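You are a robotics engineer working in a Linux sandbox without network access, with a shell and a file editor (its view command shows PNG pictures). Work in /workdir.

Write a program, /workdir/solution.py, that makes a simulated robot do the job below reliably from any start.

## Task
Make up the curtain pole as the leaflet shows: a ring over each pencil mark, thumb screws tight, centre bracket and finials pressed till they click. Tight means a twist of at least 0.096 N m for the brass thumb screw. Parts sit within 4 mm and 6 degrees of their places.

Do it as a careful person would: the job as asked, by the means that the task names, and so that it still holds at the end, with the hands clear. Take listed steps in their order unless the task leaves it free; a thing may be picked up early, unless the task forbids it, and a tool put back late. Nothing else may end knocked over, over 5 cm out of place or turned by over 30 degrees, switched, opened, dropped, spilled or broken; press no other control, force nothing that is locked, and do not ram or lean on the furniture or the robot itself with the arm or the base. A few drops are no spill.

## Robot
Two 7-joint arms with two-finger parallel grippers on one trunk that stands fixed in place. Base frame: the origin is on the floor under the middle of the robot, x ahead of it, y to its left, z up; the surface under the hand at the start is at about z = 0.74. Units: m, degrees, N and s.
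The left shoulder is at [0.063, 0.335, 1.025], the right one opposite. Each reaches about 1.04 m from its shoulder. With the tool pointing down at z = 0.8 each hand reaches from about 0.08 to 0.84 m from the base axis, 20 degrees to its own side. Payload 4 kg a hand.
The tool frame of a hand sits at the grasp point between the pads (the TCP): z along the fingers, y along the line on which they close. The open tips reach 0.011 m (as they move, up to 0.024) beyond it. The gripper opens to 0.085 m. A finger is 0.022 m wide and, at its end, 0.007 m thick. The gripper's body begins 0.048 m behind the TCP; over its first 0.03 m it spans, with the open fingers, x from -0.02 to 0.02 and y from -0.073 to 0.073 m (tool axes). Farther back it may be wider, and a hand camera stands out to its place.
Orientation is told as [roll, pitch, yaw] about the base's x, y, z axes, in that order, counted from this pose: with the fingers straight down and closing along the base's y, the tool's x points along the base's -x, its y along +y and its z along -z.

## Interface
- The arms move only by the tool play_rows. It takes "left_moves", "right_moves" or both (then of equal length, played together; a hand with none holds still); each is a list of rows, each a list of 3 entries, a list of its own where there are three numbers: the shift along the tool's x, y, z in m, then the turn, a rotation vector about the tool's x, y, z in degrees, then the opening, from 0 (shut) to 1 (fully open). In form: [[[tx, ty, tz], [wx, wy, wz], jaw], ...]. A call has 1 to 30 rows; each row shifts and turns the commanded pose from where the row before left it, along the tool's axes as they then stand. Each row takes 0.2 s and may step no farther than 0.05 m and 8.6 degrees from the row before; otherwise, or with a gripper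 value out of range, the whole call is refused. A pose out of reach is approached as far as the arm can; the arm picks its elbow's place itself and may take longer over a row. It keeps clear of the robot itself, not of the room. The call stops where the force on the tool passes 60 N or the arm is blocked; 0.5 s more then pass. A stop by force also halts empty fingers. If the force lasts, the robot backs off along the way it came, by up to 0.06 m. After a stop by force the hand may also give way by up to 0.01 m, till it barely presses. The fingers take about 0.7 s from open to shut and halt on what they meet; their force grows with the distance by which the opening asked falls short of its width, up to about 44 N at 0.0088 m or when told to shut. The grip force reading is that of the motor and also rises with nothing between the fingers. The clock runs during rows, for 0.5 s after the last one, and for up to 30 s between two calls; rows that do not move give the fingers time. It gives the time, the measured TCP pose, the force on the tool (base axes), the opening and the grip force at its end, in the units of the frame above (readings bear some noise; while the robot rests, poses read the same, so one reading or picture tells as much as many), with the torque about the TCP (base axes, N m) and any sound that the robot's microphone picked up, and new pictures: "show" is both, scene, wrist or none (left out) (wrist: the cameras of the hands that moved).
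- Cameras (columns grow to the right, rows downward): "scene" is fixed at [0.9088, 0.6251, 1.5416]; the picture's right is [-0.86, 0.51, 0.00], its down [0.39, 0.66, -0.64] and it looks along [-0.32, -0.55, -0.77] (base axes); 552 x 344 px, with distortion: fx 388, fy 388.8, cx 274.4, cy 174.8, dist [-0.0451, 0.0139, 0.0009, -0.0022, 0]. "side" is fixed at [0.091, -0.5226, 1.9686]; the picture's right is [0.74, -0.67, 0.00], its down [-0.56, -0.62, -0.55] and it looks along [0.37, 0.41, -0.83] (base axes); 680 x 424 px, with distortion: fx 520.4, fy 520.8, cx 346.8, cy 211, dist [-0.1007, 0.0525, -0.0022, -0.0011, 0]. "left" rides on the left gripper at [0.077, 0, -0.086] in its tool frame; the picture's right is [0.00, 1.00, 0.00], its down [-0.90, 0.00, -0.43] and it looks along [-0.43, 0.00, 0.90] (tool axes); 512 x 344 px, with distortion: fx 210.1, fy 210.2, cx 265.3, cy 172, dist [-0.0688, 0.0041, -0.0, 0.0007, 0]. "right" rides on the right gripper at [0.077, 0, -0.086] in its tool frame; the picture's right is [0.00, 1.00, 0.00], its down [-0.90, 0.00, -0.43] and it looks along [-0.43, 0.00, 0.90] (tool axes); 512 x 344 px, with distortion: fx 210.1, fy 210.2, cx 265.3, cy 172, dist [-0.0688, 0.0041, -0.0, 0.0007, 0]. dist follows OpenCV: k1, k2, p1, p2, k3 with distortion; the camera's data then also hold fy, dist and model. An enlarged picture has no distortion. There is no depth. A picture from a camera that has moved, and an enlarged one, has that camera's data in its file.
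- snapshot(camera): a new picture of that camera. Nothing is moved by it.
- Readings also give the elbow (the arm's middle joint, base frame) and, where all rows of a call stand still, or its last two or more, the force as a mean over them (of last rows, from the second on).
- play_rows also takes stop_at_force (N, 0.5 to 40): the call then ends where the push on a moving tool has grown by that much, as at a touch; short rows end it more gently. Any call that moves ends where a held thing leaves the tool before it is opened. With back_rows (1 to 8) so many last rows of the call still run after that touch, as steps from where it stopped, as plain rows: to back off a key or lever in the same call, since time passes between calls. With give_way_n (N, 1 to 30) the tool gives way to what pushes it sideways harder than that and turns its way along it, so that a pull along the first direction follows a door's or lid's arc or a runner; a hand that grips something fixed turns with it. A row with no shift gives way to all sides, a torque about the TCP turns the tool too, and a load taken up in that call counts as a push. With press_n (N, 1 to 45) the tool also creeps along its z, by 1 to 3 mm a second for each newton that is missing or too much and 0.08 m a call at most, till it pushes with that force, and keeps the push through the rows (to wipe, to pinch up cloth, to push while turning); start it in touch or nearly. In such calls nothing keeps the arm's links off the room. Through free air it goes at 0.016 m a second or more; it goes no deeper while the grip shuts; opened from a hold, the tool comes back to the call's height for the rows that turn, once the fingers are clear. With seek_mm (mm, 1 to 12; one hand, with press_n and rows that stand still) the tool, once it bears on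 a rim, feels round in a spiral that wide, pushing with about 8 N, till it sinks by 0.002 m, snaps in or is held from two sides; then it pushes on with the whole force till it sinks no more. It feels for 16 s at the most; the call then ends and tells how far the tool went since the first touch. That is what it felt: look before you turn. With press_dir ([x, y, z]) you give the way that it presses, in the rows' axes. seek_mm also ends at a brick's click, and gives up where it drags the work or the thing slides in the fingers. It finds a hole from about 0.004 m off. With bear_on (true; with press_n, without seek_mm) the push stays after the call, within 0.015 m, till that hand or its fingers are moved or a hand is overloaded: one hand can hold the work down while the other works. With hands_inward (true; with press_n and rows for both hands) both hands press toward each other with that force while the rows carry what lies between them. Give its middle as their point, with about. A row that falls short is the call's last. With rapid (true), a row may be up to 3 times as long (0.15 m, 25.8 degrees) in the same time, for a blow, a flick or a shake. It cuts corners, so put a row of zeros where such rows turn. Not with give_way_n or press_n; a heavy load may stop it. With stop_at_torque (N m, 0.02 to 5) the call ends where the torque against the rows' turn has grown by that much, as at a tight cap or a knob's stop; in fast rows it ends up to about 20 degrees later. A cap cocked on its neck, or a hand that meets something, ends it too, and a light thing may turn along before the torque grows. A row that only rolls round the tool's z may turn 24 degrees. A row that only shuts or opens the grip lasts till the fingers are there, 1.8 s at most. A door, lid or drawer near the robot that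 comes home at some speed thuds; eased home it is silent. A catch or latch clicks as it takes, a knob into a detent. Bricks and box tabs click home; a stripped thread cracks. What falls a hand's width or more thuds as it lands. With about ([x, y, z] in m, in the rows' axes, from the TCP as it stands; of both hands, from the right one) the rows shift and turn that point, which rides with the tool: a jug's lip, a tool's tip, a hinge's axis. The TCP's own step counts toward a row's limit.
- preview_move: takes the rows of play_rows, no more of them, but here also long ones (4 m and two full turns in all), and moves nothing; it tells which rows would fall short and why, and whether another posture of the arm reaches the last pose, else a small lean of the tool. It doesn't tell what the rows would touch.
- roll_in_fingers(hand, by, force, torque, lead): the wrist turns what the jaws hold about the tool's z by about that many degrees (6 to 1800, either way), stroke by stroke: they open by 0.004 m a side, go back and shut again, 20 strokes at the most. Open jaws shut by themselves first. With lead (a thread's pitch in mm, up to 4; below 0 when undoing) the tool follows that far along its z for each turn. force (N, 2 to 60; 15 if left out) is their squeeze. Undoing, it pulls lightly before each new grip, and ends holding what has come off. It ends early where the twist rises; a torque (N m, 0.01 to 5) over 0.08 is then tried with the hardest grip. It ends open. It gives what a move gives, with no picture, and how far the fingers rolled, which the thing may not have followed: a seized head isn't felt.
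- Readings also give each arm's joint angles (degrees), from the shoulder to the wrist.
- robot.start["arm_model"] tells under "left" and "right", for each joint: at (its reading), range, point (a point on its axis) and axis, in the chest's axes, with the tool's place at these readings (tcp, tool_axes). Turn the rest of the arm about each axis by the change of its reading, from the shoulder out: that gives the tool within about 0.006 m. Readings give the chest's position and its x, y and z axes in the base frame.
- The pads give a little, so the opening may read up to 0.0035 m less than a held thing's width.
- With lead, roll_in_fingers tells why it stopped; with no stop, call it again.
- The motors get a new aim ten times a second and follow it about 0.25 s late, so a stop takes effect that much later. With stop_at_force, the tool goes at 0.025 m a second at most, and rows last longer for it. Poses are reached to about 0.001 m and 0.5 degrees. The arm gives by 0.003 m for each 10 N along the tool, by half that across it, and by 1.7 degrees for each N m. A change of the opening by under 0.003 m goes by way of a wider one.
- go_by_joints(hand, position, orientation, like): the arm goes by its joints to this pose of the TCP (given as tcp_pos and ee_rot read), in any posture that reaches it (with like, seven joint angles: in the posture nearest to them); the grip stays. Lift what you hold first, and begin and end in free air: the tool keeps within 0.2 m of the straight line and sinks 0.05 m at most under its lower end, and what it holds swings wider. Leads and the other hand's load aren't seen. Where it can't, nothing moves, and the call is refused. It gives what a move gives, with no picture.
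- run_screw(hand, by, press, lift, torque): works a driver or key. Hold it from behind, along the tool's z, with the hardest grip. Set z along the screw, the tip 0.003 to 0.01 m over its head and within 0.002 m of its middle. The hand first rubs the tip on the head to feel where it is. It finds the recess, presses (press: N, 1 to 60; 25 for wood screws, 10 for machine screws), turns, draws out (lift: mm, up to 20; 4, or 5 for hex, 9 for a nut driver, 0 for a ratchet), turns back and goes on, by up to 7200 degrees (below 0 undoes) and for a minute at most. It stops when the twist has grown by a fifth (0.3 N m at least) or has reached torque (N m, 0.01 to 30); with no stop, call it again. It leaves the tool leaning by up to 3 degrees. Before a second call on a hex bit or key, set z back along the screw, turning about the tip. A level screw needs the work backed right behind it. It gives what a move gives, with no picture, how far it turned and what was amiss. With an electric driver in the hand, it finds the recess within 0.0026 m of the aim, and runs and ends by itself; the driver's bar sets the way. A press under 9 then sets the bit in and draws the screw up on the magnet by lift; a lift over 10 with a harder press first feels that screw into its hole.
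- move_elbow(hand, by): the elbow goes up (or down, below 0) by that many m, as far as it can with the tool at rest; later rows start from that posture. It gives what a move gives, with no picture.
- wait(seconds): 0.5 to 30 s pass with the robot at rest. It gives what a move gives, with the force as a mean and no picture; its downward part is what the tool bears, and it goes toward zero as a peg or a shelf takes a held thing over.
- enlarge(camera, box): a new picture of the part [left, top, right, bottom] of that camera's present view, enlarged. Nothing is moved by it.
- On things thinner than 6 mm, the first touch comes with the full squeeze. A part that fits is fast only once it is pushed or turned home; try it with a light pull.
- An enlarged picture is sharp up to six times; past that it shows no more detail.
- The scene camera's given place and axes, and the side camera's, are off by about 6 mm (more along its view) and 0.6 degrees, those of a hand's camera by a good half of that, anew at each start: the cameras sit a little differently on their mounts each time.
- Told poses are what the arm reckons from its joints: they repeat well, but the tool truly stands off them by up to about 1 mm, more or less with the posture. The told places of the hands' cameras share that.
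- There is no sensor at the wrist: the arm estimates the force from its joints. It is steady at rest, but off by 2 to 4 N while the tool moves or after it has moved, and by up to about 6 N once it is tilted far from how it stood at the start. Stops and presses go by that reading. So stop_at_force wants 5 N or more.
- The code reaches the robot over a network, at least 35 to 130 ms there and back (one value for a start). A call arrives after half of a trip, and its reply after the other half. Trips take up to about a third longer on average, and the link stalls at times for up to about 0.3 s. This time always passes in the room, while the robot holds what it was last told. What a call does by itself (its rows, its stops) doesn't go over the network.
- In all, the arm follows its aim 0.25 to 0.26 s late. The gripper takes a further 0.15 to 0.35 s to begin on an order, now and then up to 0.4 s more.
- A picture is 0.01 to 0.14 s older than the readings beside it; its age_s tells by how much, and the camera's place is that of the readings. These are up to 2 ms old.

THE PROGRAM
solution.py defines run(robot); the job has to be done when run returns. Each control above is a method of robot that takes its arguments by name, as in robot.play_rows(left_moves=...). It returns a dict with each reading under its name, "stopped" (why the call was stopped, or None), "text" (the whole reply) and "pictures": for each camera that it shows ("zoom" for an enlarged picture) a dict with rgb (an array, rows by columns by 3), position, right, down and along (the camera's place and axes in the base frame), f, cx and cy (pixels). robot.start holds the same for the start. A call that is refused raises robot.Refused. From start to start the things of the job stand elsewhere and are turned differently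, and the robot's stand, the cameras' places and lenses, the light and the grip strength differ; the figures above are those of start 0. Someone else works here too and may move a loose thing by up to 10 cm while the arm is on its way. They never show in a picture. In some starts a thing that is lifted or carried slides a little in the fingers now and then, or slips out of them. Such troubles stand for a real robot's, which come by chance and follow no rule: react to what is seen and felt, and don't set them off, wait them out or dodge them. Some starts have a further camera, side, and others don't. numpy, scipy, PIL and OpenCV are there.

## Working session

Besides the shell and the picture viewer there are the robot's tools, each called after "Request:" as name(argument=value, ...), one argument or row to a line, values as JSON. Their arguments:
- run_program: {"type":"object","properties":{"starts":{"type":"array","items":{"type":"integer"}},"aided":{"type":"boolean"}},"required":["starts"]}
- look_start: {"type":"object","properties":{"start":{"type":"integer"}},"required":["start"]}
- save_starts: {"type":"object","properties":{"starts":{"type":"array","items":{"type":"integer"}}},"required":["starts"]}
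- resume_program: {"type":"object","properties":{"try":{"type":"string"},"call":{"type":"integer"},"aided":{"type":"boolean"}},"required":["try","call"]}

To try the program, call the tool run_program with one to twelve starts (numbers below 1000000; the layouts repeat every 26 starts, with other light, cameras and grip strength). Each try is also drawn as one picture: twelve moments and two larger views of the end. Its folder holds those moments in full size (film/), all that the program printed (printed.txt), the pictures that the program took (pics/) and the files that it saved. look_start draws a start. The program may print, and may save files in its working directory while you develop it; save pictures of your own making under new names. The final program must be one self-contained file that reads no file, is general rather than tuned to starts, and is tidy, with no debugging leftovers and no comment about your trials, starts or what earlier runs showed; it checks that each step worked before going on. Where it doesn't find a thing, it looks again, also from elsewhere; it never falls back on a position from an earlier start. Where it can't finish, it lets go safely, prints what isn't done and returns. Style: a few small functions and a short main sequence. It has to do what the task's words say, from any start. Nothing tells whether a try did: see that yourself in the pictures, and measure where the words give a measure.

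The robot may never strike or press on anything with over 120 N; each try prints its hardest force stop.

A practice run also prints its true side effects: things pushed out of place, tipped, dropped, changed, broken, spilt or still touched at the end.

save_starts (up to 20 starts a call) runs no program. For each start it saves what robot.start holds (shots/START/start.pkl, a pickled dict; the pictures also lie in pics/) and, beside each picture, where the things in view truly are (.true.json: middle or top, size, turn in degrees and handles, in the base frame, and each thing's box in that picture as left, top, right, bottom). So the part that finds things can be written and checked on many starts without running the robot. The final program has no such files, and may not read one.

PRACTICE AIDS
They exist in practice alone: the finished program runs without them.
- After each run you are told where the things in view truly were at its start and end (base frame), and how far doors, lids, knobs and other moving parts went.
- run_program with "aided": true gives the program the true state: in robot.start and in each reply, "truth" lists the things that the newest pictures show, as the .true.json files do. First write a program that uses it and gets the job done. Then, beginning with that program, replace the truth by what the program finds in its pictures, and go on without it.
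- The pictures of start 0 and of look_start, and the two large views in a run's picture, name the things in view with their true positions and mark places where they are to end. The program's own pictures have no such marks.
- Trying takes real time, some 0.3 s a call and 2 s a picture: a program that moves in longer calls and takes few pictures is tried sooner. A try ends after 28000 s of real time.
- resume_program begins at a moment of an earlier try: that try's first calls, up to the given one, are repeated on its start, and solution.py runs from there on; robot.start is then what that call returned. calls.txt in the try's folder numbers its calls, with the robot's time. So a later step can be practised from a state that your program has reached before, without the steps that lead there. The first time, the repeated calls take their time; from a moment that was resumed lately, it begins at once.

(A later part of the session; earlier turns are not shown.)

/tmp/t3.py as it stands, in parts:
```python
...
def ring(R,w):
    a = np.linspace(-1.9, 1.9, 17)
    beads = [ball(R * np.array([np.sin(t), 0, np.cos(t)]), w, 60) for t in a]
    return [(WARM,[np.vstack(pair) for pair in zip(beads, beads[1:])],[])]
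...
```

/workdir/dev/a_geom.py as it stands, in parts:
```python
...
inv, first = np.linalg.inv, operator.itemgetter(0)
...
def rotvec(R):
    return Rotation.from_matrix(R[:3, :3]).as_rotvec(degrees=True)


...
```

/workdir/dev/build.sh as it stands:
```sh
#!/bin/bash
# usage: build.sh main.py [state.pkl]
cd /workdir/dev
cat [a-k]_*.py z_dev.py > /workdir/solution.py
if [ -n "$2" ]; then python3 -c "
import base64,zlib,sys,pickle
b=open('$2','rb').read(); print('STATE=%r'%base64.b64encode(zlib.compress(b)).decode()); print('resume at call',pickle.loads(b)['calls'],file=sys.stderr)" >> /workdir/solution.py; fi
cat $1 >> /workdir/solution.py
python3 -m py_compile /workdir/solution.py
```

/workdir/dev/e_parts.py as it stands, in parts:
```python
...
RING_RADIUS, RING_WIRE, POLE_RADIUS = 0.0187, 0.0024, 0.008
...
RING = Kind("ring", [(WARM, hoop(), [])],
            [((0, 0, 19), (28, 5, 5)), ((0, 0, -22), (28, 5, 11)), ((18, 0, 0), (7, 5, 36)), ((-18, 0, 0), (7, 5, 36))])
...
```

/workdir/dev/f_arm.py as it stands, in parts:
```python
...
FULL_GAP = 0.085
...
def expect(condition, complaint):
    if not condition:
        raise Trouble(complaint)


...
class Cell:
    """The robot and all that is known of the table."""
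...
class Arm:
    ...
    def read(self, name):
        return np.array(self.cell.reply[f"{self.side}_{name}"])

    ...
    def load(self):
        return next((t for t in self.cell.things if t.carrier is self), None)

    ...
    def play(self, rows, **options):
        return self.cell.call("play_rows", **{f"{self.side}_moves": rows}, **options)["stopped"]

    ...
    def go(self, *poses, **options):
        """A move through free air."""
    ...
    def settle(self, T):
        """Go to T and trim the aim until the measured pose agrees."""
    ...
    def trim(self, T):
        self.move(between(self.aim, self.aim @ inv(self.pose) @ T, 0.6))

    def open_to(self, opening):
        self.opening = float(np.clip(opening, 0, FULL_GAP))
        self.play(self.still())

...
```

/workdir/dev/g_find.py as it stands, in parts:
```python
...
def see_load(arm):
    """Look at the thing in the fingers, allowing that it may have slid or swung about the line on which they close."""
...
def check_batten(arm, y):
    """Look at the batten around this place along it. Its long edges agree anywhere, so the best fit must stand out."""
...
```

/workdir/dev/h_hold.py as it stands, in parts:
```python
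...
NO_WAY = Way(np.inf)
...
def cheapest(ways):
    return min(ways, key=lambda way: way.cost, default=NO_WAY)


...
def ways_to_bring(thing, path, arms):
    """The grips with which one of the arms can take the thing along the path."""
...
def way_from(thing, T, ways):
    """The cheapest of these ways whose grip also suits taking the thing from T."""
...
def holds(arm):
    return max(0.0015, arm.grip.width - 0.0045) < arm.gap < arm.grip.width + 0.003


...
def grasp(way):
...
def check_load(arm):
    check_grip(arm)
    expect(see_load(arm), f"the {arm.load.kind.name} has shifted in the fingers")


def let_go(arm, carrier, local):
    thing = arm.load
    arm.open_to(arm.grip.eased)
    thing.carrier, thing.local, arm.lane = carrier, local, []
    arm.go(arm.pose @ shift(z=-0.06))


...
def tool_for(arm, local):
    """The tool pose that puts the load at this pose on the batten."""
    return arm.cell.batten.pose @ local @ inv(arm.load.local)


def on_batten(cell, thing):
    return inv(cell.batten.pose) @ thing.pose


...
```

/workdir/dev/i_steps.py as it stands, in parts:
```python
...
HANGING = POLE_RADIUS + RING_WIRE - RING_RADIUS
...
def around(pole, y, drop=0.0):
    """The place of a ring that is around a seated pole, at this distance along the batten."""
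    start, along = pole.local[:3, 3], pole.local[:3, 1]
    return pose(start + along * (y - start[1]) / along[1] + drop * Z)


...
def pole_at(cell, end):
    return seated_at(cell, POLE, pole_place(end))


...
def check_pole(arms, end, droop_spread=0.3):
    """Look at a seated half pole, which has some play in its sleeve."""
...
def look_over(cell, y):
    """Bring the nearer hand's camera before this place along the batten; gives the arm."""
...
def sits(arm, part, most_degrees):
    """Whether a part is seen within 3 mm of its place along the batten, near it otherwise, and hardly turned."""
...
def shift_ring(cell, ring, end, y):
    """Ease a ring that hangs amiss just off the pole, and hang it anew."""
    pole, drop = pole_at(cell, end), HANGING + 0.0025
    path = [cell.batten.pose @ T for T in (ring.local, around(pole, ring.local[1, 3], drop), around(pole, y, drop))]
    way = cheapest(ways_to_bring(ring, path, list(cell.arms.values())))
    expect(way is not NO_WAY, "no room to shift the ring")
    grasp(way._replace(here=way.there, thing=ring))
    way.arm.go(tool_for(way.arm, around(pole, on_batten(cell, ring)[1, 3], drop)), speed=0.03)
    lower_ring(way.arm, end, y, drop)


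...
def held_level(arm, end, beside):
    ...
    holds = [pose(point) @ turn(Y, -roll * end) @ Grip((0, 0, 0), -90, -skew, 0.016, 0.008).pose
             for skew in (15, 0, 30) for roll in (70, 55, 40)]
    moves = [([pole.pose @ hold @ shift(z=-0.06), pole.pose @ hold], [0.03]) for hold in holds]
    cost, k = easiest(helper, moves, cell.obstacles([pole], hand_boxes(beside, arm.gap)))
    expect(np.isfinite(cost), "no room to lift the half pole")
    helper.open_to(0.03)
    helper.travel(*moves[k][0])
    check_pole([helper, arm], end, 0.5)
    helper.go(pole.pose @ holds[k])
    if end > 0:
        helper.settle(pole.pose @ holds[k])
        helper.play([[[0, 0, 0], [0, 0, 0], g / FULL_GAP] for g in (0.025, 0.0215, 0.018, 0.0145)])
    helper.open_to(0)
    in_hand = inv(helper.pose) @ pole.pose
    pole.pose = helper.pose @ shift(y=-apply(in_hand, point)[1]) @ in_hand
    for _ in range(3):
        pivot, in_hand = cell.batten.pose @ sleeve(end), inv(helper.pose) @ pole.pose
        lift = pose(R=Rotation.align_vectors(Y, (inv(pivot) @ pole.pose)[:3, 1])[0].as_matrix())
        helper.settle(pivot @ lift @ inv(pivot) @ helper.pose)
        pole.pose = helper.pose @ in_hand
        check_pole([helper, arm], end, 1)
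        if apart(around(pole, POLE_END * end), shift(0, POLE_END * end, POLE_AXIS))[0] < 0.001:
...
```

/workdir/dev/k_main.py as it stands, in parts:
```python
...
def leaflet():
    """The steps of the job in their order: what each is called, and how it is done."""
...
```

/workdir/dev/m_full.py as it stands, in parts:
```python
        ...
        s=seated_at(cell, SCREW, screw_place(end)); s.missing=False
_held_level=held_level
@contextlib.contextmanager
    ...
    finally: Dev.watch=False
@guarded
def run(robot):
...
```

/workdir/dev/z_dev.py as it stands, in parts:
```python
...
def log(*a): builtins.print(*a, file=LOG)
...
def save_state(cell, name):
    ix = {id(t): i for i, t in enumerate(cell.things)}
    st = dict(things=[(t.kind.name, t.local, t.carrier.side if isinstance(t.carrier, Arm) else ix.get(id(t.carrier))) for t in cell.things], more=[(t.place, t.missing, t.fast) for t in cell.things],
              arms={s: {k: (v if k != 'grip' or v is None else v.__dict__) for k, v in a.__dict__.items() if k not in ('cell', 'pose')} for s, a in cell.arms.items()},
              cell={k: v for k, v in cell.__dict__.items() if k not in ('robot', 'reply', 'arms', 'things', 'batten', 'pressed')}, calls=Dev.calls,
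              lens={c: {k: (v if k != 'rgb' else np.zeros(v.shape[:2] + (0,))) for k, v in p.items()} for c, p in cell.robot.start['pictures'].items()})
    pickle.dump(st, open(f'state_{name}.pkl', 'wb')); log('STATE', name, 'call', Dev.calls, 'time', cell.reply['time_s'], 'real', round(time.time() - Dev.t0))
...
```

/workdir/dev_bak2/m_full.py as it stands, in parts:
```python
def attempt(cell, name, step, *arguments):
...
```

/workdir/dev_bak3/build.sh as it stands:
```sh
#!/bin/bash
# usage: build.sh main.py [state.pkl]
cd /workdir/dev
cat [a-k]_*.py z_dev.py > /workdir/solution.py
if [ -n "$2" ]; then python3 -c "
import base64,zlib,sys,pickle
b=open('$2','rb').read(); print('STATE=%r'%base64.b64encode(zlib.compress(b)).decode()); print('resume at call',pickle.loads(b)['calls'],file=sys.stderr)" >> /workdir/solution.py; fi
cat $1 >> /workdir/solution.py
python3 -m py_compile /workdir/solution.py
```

```bash
cd /workdir/dev; python3 - <<'E'
def sub(f, a, b):
    s=open(f).read(); assert s.count(a)==1,(f,a,s.count(a))
    open(f,'w').write(s.replace(a,b))
sub('i_steps.py','''    way = cheapest(ways_to_bring(ring, path, list(cell.arms.values())))
    expect(way is not NO_WAY, "no room to shift the ring")
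    grasp(way._replace(here=way.there, thing=ring))
''','''    ways = [way_from(ring, ring.pose, [way]) for way in ways_to_bring(ring, path, list(cell.arms.values()))]
    way = cheapest(way for way in ways if way.here is way.there)
    expect(way is not NO_WAY, "no room to shift the ring")
    grasp(way)
''')
sub('i_steps.py','''    helper.go(pole.pose @ holds[k])
    if end > 0:
        helper.settle(pole.pose @ holds[k])
        helper.play([[[0, 0, 0], [0, 0, 0], g / FULL_GAP] for g in (0.025, 0.0215, 0.018, 0.0145)])
    helper.open_to(0)
''','''    helper.settle(pole.pose @ holds[k])
    for opening in (0.0215, 0.018, 0.0145, 0):       # by steps, since a jerk would roll the rings
        helper.open_to(opening)
''')
s=open('m_full.py').read()
s=s.replace(s[s.index('_held_level=held_level'):s.index('@guarded')],'')
open('m_full.py','w').write(s)
open('m_ring.py','w').write('QUICK=1\n'+s[:s.index('@guarded')]+'''
class G: gap=0.0
def lower_ring(arm, end, y, drop=0.0):
    pole = pole_at(arm.cell, end)
    arm.go(tool_for(arm, around(pole, y, drop)), speed=0.08)
    check_load(arm)
    check_batten(arm, y)
    check_pole([arm], end)
    ready = around(pole, y, HANGING + G.gap)
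    arm.go(tool_for(arm, ready), speed=0.02)
    for n in range(6):
        error = inv(ready) @ on_batten(arm.cell, arm.load)
        roll = rotvec(error)[1] + np.degrees(error[0, 3] / (RING_RADIUS - RING_WIRE))
        if n==5 or abs(roll) < 1.2 and abs(error[1, 3]) < 0.0012 and abs(error[2, 3]) < 0.0006:
            break
        arm.trim(tool_for(arm, ready))
    before=arm.load.local.copy(); see_load(arm); turned=rotvec(inv(before)@arm.load.local)[1]; arm.load.local=before
    G.note=f'{arm.side[0]}{RING.grips.index(arm.grip)} y{y*1000:.0f} drop{drop*1000:.0f} n{n} gap {G.gap*1000:.1f} z {(G.gap+error[2,3])*1000:.2f} x {error[0,3]*1000:.2f} pred {roll:.1f} inhand {turned:.1f}'
    arm.load.place = around(pole, y, HANGING)
    let_go(arm, arm.cell.batten, arm.load.place)
def confirm_ring(cell, part):
    sits(look_over(cell, part.place[1,3]), part, 5); log('EXP', G.note, 'roll', round(rotvec(part.local @ inv(part.place))[1],1))
_confirm=confirm
def confirm(cell, part, mend):
    if part.kind is not RING: return _confirm(cell, part, mend)
    for k in range(4):
        confirm_ring(cell, part)
        G.n+=1; G.gap=[0.0003,-0.0005,-0.0013][G.n%3]
        if k<3: mend()
@guarded
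def run(robot):
    cell=Cell(robot); G.n=0; G.gap=0.0003
    steps=[("finding the parts", get_ready), ("making room", make_room)]+leaflet()
    for k,(name,*step) in enumerate(steps[:13]):
        if k in (5,6): continue
        log('STEP',k,name); cell.step=k; save_state(cell,f'{k}')
        if not attempt(cell,name,*step): builtins.print('NOT DONE',name); break
''')
E
./build.sh m_ring.py
```

```text
(no output)
```

Request:
run_program(
  starts=[238,245,252],
  aided=true,
)

```text
start 238: the program ran to its end; ended at 1229 s after 857 calls; force stops 0; side effects: none; picture: runs/036_start238/film.png
truly, at the start (base frame, m): oak batten middle [0.794, 0.05, 0.758], turned 92.0 degrees; half pole middle [0.619, 0.083, 0.764], turned 153.0 degrees; end bracket middle [0.657, -0.099, 0.779], turned -36.0 degrees; half pole middle [0.663, 0.054, 0.764], turned 153.0 degrees; end bracket middle [0.545, -0.233, 0.779], turned 175.0 degrees; brass curtain ring middle [0.6, 0.416, 0.778], turned -90.0 degrees; brass curtain ring middle [0.6, 0.382, 0.778], turned -90.0 degrees; brass curtain ring middle [0.6, 0.348, 0.778], turned -90.0 degrees; brass curtain ring middle [0.6, 0.314, 0.778], turned -90.0 degrees; brass curtain ring middle [0.599, 0.28, 0.778], turned -90.0 degrees; brass curtain ring middle [0.599, 0.246, 0.778], turned -90.0 degrees; centre bracket middle [0.569, -0.152, 0.781], turned 131.0 degrees; brass thumb screw middle [0.618, 0.484, 0.751], turned 143.0 degrees; brass ball finial middle [0.605, -0.321, 0.765], turned 77.0 degrees; brass thumb screw middle [0.71, 0.531, 0.751], turned -88.0 degrees; brass ball finial middle [0.649, -0.188, 0.765], turned -143.0 degrees
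truly, at the end (base frame, m): oak batten middle [0.795, 0.05, 0.758], turned 92.0 degrees; half pole middle [0.799, -0.06, 0.827], turned -168.0 degrees; end bracket middle [0.657, -0.099, 0.779], turned -36.0 degrees; half pole middle [0.794, 0.16, 0.827], turned -10.0 degrees; end bracket middle [0.545, -0.233, 0.779], turned 175.0 degrees; brass curtain ring middle [0.793, 0.114, 0.818], turned -89.0 degrees; brass curtain ring middle [0.794, 0.158, 0.816], turned -88.0 degrees; brass curtain ring middle [0.8, -0.102, 0.816], turned -89.0 degrees; brass curtain ring middle [0.798, -0.059, 0.816], turned -89.0 degrees; brass curtain ring middle [0.796, -0.015, 0.818], turned -89.0 degrees; brass curtain ring middle [0.793, 0.202, 0.815], turned -89.0 degrees; centre bracket middle [0.795, 0.05, 0.805], turned 92.0 degrees; brass thumb screw middle [0.618, 0.484, 0.751], turned 143.0 degrees; brass ball finial middle [0.605, -0.321, 0.765], turned 77.0 degrees; brass thumb screw middle [0.71, 0.531, 0.751], turned -88.0 degrees; brass ball finial middle [0.649, -0.188, 0.765], turned -143.0 degrees
TROUBLE right ring 3 the right hand does not hold the part
TROUBLE right ring 3 stopped (right hand): the held thing left the tool

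start 245: the program ran to its end; ended at 1036 s after 775 calls; force stops 0; side effects: none; picture: runs/036_start245/film.png
truly, at the start (base frame, m): oak batten middle [0.763, -0.025, 0.758], turned -76.0 degrees; half pole middle [0.579, -0.047, 0.764], turned -180.0 degrees; end bracket middle [0.658, -0.582, 0.779], turned 0.0 degrees; half pole middle [0.631, -0.053, 0.764], turned -180.0 degrees; end bracket middle [0.527, -0.005, 0.779], turned 25.0 degrees; brass curtain ring middle [0.563, 0.32, 0.778], turned -80.0 degrees; brass curtain ring middle [0.569, 0.287, 0.778], turned -80.0 degrees; brass curtain ring middle [0.575, 0.253, 0.778], turned -80.0 degrees; brass curtain ring middle [0.581, 0.22, 0.778], turned -80.0 degrees; brass curtain ring middle [0.587, 0.186, 0.778], turned -80.0 degrees; brass curtain ring middle [0.593, 0.153, 0.778], turned -80.0 degrees; centre bracket middle [0.566, -0.425, 0.781], turned -79.0 degrees; brass thumb screw middle [0.541, 0.074, 0.751], turned 66.0 degrees; brass ball finial middle [0.575, -0.253, 0.765], turned -156.0 degrees; brass thumb screw middle [0.617, 0.415, 0.751], turned -24.0 degrees; brass ball finial middle [0.729, -0.323, 0.765], turned 34.0 degrees
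truly, at the end (base frame, m): oak batten middle [0.763, -0.026, 0.758], turned -76.0 degrees; half pole middle [0.739, 0.082, 0.827], turned -177.0 degrees; end bracket middle [0.658, -0.582, 0.779], turned 0.0 degrees; half pole middle [0.792, -0.132, 0.827], turned 25.0 degrees; end bracket middle [0.527, -0.005, 0.779], turned 25.0 degrees; brass curtain ring middle [0.803, -0.173, 0.815], turned -75.0 degrees; brass curtain ring middle [0.791, -0.13, 0.816], turned -76.0 degrees; brass curtain ring middle [0.779, -0.088, 0.818], turned -75.0 degrees; brass curtain ring middle [0.731, 0.123, 0.815], turned -76.0 degrees; brass curtain ring middle [0.738, 0.079, 0.816], turned -76.0 degrees; brass curtain ring middle [0.748, 0.037, 0.818], turned -76.0 degrees; centre bracket middle [0.763, -0.026, 0.805], turned -76.0 degrees; brass thumb screw middle [0.541, 0.074, 0.751], turned 66.0 degrees; brass ball finial middle [0.575, -0.253, 0.765], turned -156.0 degrees; brass thumb screw middle [0.617, 0.415, 0.751], turned -24.0 degrees; brass ball finial middle [0.729, -0.323, 0.765], turned 34.0 degrees

start 252: the program ran to its end; ended at 1058 s after 767 calls; force stops 0; side effects: none; picture: runs/036_start252/film.png
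truly, at the start (base frame, m): oak batten middle [0.812, -0.124, 0.758], turned -104.0 degrees; half pole middle [0.576, -0.045, 0.764], turned 178.0 degrees; end bracket middle [0.564, -0.204, 0.779], turned 40.0 degrees; half pole middle [0.628, -0.053, 0.764], turned 178.0 degrees; end bracket middle [0.625, -0.269, 0.779], turned -97.0 degrees; brass curtain ring middle [0.599, 0.322, 0.778], turned -88.0 degrees; brass curtain ring middle [0.6, 0.288, 0.778], turned -88.0 degrees; brass curtain ring middle [0.601, 0.254, 0.778], turned -88.0 degrees; brass curtain ring middle [0.602, 0.22, 0.778], turned -88.0 degrees; brass curtain ring middle [0.603, 0.186, 0.778], turned -88.0 degrees; brass curtain ring middle [0.604, 0.152, 0.778], turned -88.0 degrees; centre bracket middle [0.548, -0.469, 0.781], turned -76.0 degrees; brass thumb screw middle [0.521, 0.258, 0.751], turned 127.0 degrees; brass ball finial middle [0.621, -0.472, 0.765], turned -129.0 degrees; brass thumb screw middle [0.682, -0.025, 0.751], turned 57.0 degrees; brass ball finial middle [0.682, -0.305, 0.765], turned -91.0 degrees
truly, at the end (base frame, m): oak batten middle [0.813, -0.124, 0.758], turned -104.0 degrees; half pole middle [0.841, -0.018, 0.827], turned 162.0 degrees; end bracket middle [0.564, -0.204, 0.779], turned 40.0 degrees; half pole middle [0.789, -0.232, 0.827], turned 158.0 degrees; end bracket middle [0.625, -0.269, 0.779], turned -97.0 degrees; brass curtain ring middle [0.779, -0.273, 0.815], turned -104.0 degrees; brass curtain ring middle [0.853, 0.023, 0.815], turned -105.0 degrees; brass curtain ring middle [0.788, -0.23, 0.816], turned -104.0 degrees; brass curtain ring middle [0.797, -0.187, 0.818], turned -104.0 degrees; brass curtain ring middle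 [0.841, -0.02, 0.816], turned -104.0 degrees; brass curtain ring middle [0.829, -0.063, 0.818], turned -104.0 degrees; centre bracket middle [0.813, -0.124, 0.805], turned -104.0 degrees; brass thumb screw middle [0.521, 0.258, 0.751], turned 127.0 degrees; brass ball finial middle [0.621, -0.472, 0.765], turned -129.0 degrees; brass thumb screw middle [0.682, -0.025, 0.751], turned 57.0 degrees; brass ball finial middle [0.682, -0.305, 0.765], turned -91.0 degrees
```

```bash
cd /workdir/runs; for r in 036_start*; do echo $r; grep -E "^EXP|^TROUBLE|Error" $r/log.txt | cut -c1-120| sed 's/EXP //'; done
```

```text
036_start238
l4 y64 drop0 n2 gap 0.3 z 0.75 x 0.14 pred 0.5 inhand -0.6 roll 5.0
l4 y64 drop-6 n0 gap -0.5 z -0.28 x 0.32 pred 1.0 inhand -0.5 roll 7.0
l4 y64 drop-6 n3 gap -1.3 z -1.09 x -0.33 pred -1.1 inhand -3.1 roll -4.5
l4 y64 drop-6 n0 gap 0.3 z 0.37 x -0.02 pred 0.1 inhand -0.6 roll 4.5
l4 y108 drop0 n3 gap -0.5 z -0.40 x 0.23 pred 0.9 inhand -1.0 roll -2.5
l4 y108 drop-6 n3 gap -1.3 z -1.25 x -0.28 pred -1.0 inhand -2.2 roll -3.5
l4 y108 drop-6 n0 gap 0.3 z 0.03 x -0.33 pred -1.2 inhand 0.0 roll 6.0
l4 y108 drop-6 n0 gap -0.5 z 0.01 x -0.19 pred -0.5 inhand -0.0 roll 0.5
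l4 y152 drop0 n2 gap -1.3 z -0.90 x 0.07 pred 0.5 inhand -1.1 roll -3.5
l4 y152 drop-6 n0 gap 0.3 z 0.36 x 0.08 pred 0.5 inhand 0.1 roll 5.5
l4 y152 drop-6 n0 gap -0.5 z -0.30 x -0.08 pred -0.2 inhand 0.0 roll 5.5
l4 y152 drop-6 n0 gap -1.3 z -0.93 x -0.32 pred -1.0 inhand 0.5 roll 6.5
r3 y-64 drop0 n1 gap 0.3 z 0.59 x -0.29 pred -1.0 inhand 0.0 roll -1.5
r4 y-64 drop-6 n4 gap -0.5 z -0.52 x 0.24 pred 0.9 inhand -0.0 roll 0.0
r4 y-64 drop-6 n3 gap -1.3 z -0.90 x -0.18 pred -0.6 inhand -2.6 roll -4.0
r4 y-64 drop-6 n0 gap 0.3 z -0.22 x 0.23 pred 0.5 inhand -0.0 roll 5.5
r2 y-108 drop0 n3 gap -0.5 z -0.14 x -0.06 pred -0.0 inhand -0.0 roll -4.0
r4 y-108 drop-6 n2 gap -1.3 z -0.72 x -0.29 pred -0.8 inhand -1.1 roll -3.0
r4 y-108 drop-6 n1 gap 0.3 z 0.42 x -0.05 pred -0.1 inhand -0.0 roll 4.5
r4 y-108 drop-6 n0 gap -0.5 z 0.03 x 0.02 pred -0.2 inhand -0.1 roll 5.5
TROUBLE right ring 3 the right hand does not hold the part ['hang_ring:1939', 'fetch:1536', 'carry:1467', 'check_grip:14
TROUBLE right ring 3 stopped (right hand): the held thing left the tool; the commanded pose is now the measured one ['re
r0 y-152 drop0 n4 gap -1.3 z -1.01 x -0.12 pred -0.4 inhand -0.3 roll -0.0
r4 y-152 drop-6 n0 gap 0.3 z 0.55 x -0.18 pred -0.5 inhand -0.1 roll -0.0
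r4 y-152 drop-6 n0 gap -0.5 z -0.14 x 0.15 pred 0.5 inhand -0.1 roll 0.0
r4 y-152 drop-6 n2 gap -1.3 z -1.06 x -0.27 pred -1.1 inhand -0.2 roll 0.0
036_start245
l4 y64 drop0 n0 gap 0.3 z 0.48 x -0.02 pred -0.2 inhand 0.1 roll 3.5
l4 y64 drop-6 n0 gap -0.5 z 0.02 x -0.25 pred -1.1 inhand 0.0 roll 3.0
r4 y64 drop-6 n3 gap -1.3 z -0.71 x -0.38 pred -1.2 inhand -1.6 roll -1.0
r4 y64 drop-6 n1 gap 0.3 z 0.59 x 0.22 pred 0.5 inhand 0.0 roll 8.0
l4 y108 drop0 n2 gap -0.5 z 0.02 x 0.18 pred 0.6 inhand -0.5 roll 3.0
l4 y108 drop-6 n1 gap -1.3 z -0.97 x -0.13 pred -0.5 inhand -1.1 roll 4.5
l4 y108 drop-6 n0 gap 0.3 z 0.32 x -0.06 pred -0.1 inhand -0.0 roll 4.5
l4 y108 drop-6 n0 gap -0.5 z 0.04 x -0.02 pred 0.1 inhand 0.4 roll 7.5
l4 y152 drop0 n0 gap -1.3 z -0.72 x -0.13 pred -0.6 inhand 0.0 roll 5.0
l4 y152 drop-6 n0 gap 0.3 z -0.29 x 0.16 pred 0.4 inhand -0.1 roll 9.0
l4 y152 drop-6 n1 gap -0.5 z -0.51 x 0.25 pred 1.0 inhand -0.1 roll 0.0
l4 y152 drop-6 n0 gap -1.3 z -1.05 x 0.12 pred -0.0 inhand 0.0 roll 0.0
r4 y-64 drop0 n2 gap 0.3 z 0.65 x 0.12 pred 0.3 inhand -2.0 roll -2.5
r4 y-64 drop-6 n2 gap -0.5 z -0.16 x -0.09 pred -0.1 inhand 0.0 roll 0.0
r4 y-64 drop-6 n5 gap -1.3 z -1.22 x 0.24 pred 0.6 inhand -4.2 roll -3.5
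r4 y-64 drop-6 n4 gap 0.3 z 0.30 x -0.24 pred -0.6 inhand -0.1 roll 5.0
r3 y-108 drop0 n3 gap -0.5 z -0.37 x 0.06 pred 0.1 inhand 0.0 roll -2.0
r4 y-108 drop-6 n3 gap -1.3 z -0.83 x -0.09 pred -0.2 inhand -1.5 roll -3.0
r4 y-108 drop-6 n1 gap 0.3 z 0.61 x 0.40 pred 1.2 inhand -0.5 roll 7.5
r4 y-108 drop-6 n2 gap -0.5 z -0.29 x -0.32 pred -1.1 inhand -0.5 roll -0.5
r3 y-152 drop0 n3 gap -1.3 z -1.27 x -0.28 pred -0.8 inhand -1.1 roll -4.5
r4 y-152 drop-6 n0 gap 0.3 z 0.37 x -0.05 pred 0.1 inhand 0.4 roll 6.5
r4 y-152 drop-6 n0 gap -0.5 z -0.05 x -0.15 pred -0.7 inhand 0.1 roll 0.5
r4 y-152 drop-6 n2 gap -1.3 z -1.08 x -0.01 pred -0.1 inhand -0.1 roll -2.5
036_start252
l3 y64 drop0 n3 gap 0.3 z 0.33 x 0.31 pred 1.0 inhand 0.1 roll 8.5
r3 y64 drop-6 n0 gap -0.5 z -0.56 x 0.21 pred 1.0 inhand 0.0 roll 0.5
l3 y64 drop-6 n1 gap -1.3 z -0.73 x 0.17 pred 0.7 inhand -1.0 roll -1.0
l3 y64 drop-6 n0 gap 0.3 z 0.10 x -0.14 pred -0.7 inhand 0.6 roll -1.0
l3 y108 drop0 n1 gap -0.5 z -0.27 x -0.12 pred -0.7 inhand -1.0 roll -4.5
l3 y108 drop-6 n0 gap -1.3 z -0.74 x 0.28 pred 0.7 inhand -0.5 roll -2.0
l3 y108 drop-6 n0 gap 0.3 z 0.29 x 0.30 pred 1.0 inhand 0.0 roll 2.0
l3 y108 drop-6 n0 gap -0.5 z -0.18 x -0.17 pred -0.5 inhand 1.0 roll -0.5
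l3 y152 drop0 n2 gap -1.3 z -1.16 x -0.30 pred -1.1 inhand -5.2 roll -9.5
l3 y152 drop-6 n0 gap 0.3 z 0.54 x 0.17 pred 0.6 inhand 1.0 roll 1.0
l3 y152 drop-6 n0 gap -0.5 z 0.07 x -0.08 pred -0.3 inhand 0.6 roll 1.0
l3 y152 drop-6 n1 gap -1.3 z -1.64 x 0.21 pred 0.8 inhand -2.1 roll -3.0
r4 y-64 drop0 n1 gap 0.3 z 0.44 x -0.09 pred -0.6 inhand 0.1 roll 5.5
r4 y-64 drop-6 n0 gap -0.5 z -0.48 x 0.06 pred 0.2 inhand -0.6 roll 6.5
r4 y-64 drop-6 n1 gap -1.3 z -0.83 x 0.17 pred 0.6 inhand -1.0 roll 2.5
r4 y-64 drop-6 n0 gap 0.3 z 0.19 x 0.13 pred 0.6 inhand 0.1 roll 5.5
r3 y-108 drop0 n3 gap -0.5 z -0.46 x 0.21 pred 0.7 inhand -0.0 roll 0.0
r4 y-108 drop-6 n1 gap -1.3 z -0.82 x -0.21 pred -0.6 inhand -1.5 roll 3.5
r4 y-108 drop-6 n3 gap 0.3 z 0.43 x -0.31 pred -0.9 inhand 0.0 roll 5.5
r4 y-108 drop-6 n0 gap -0.5 z -0.35 x -0.09 pred -0.4 inhand 0.0 roll 6.5
r2 y-152 drop0 n1 gap -1.3 z -0.93 x -0.29 pred -1.2 inhand -0.5 roll -2.5
r4 y-152 drop-6 n3 gap 0.3 z -0.03 x 0.33 pred 1.1 inhand -0.4 roll 5.5
r4 y-152 drop-6 n0 gap -0.5 z -0.64 x -0.21 pred -0.3 inhand 0.4 roll 6.5
r4 y-152 drop-6 n1 gap -1.3 z -1.23 x 0.14 pred 0.5 inhand 0.0 roll 3.5
```

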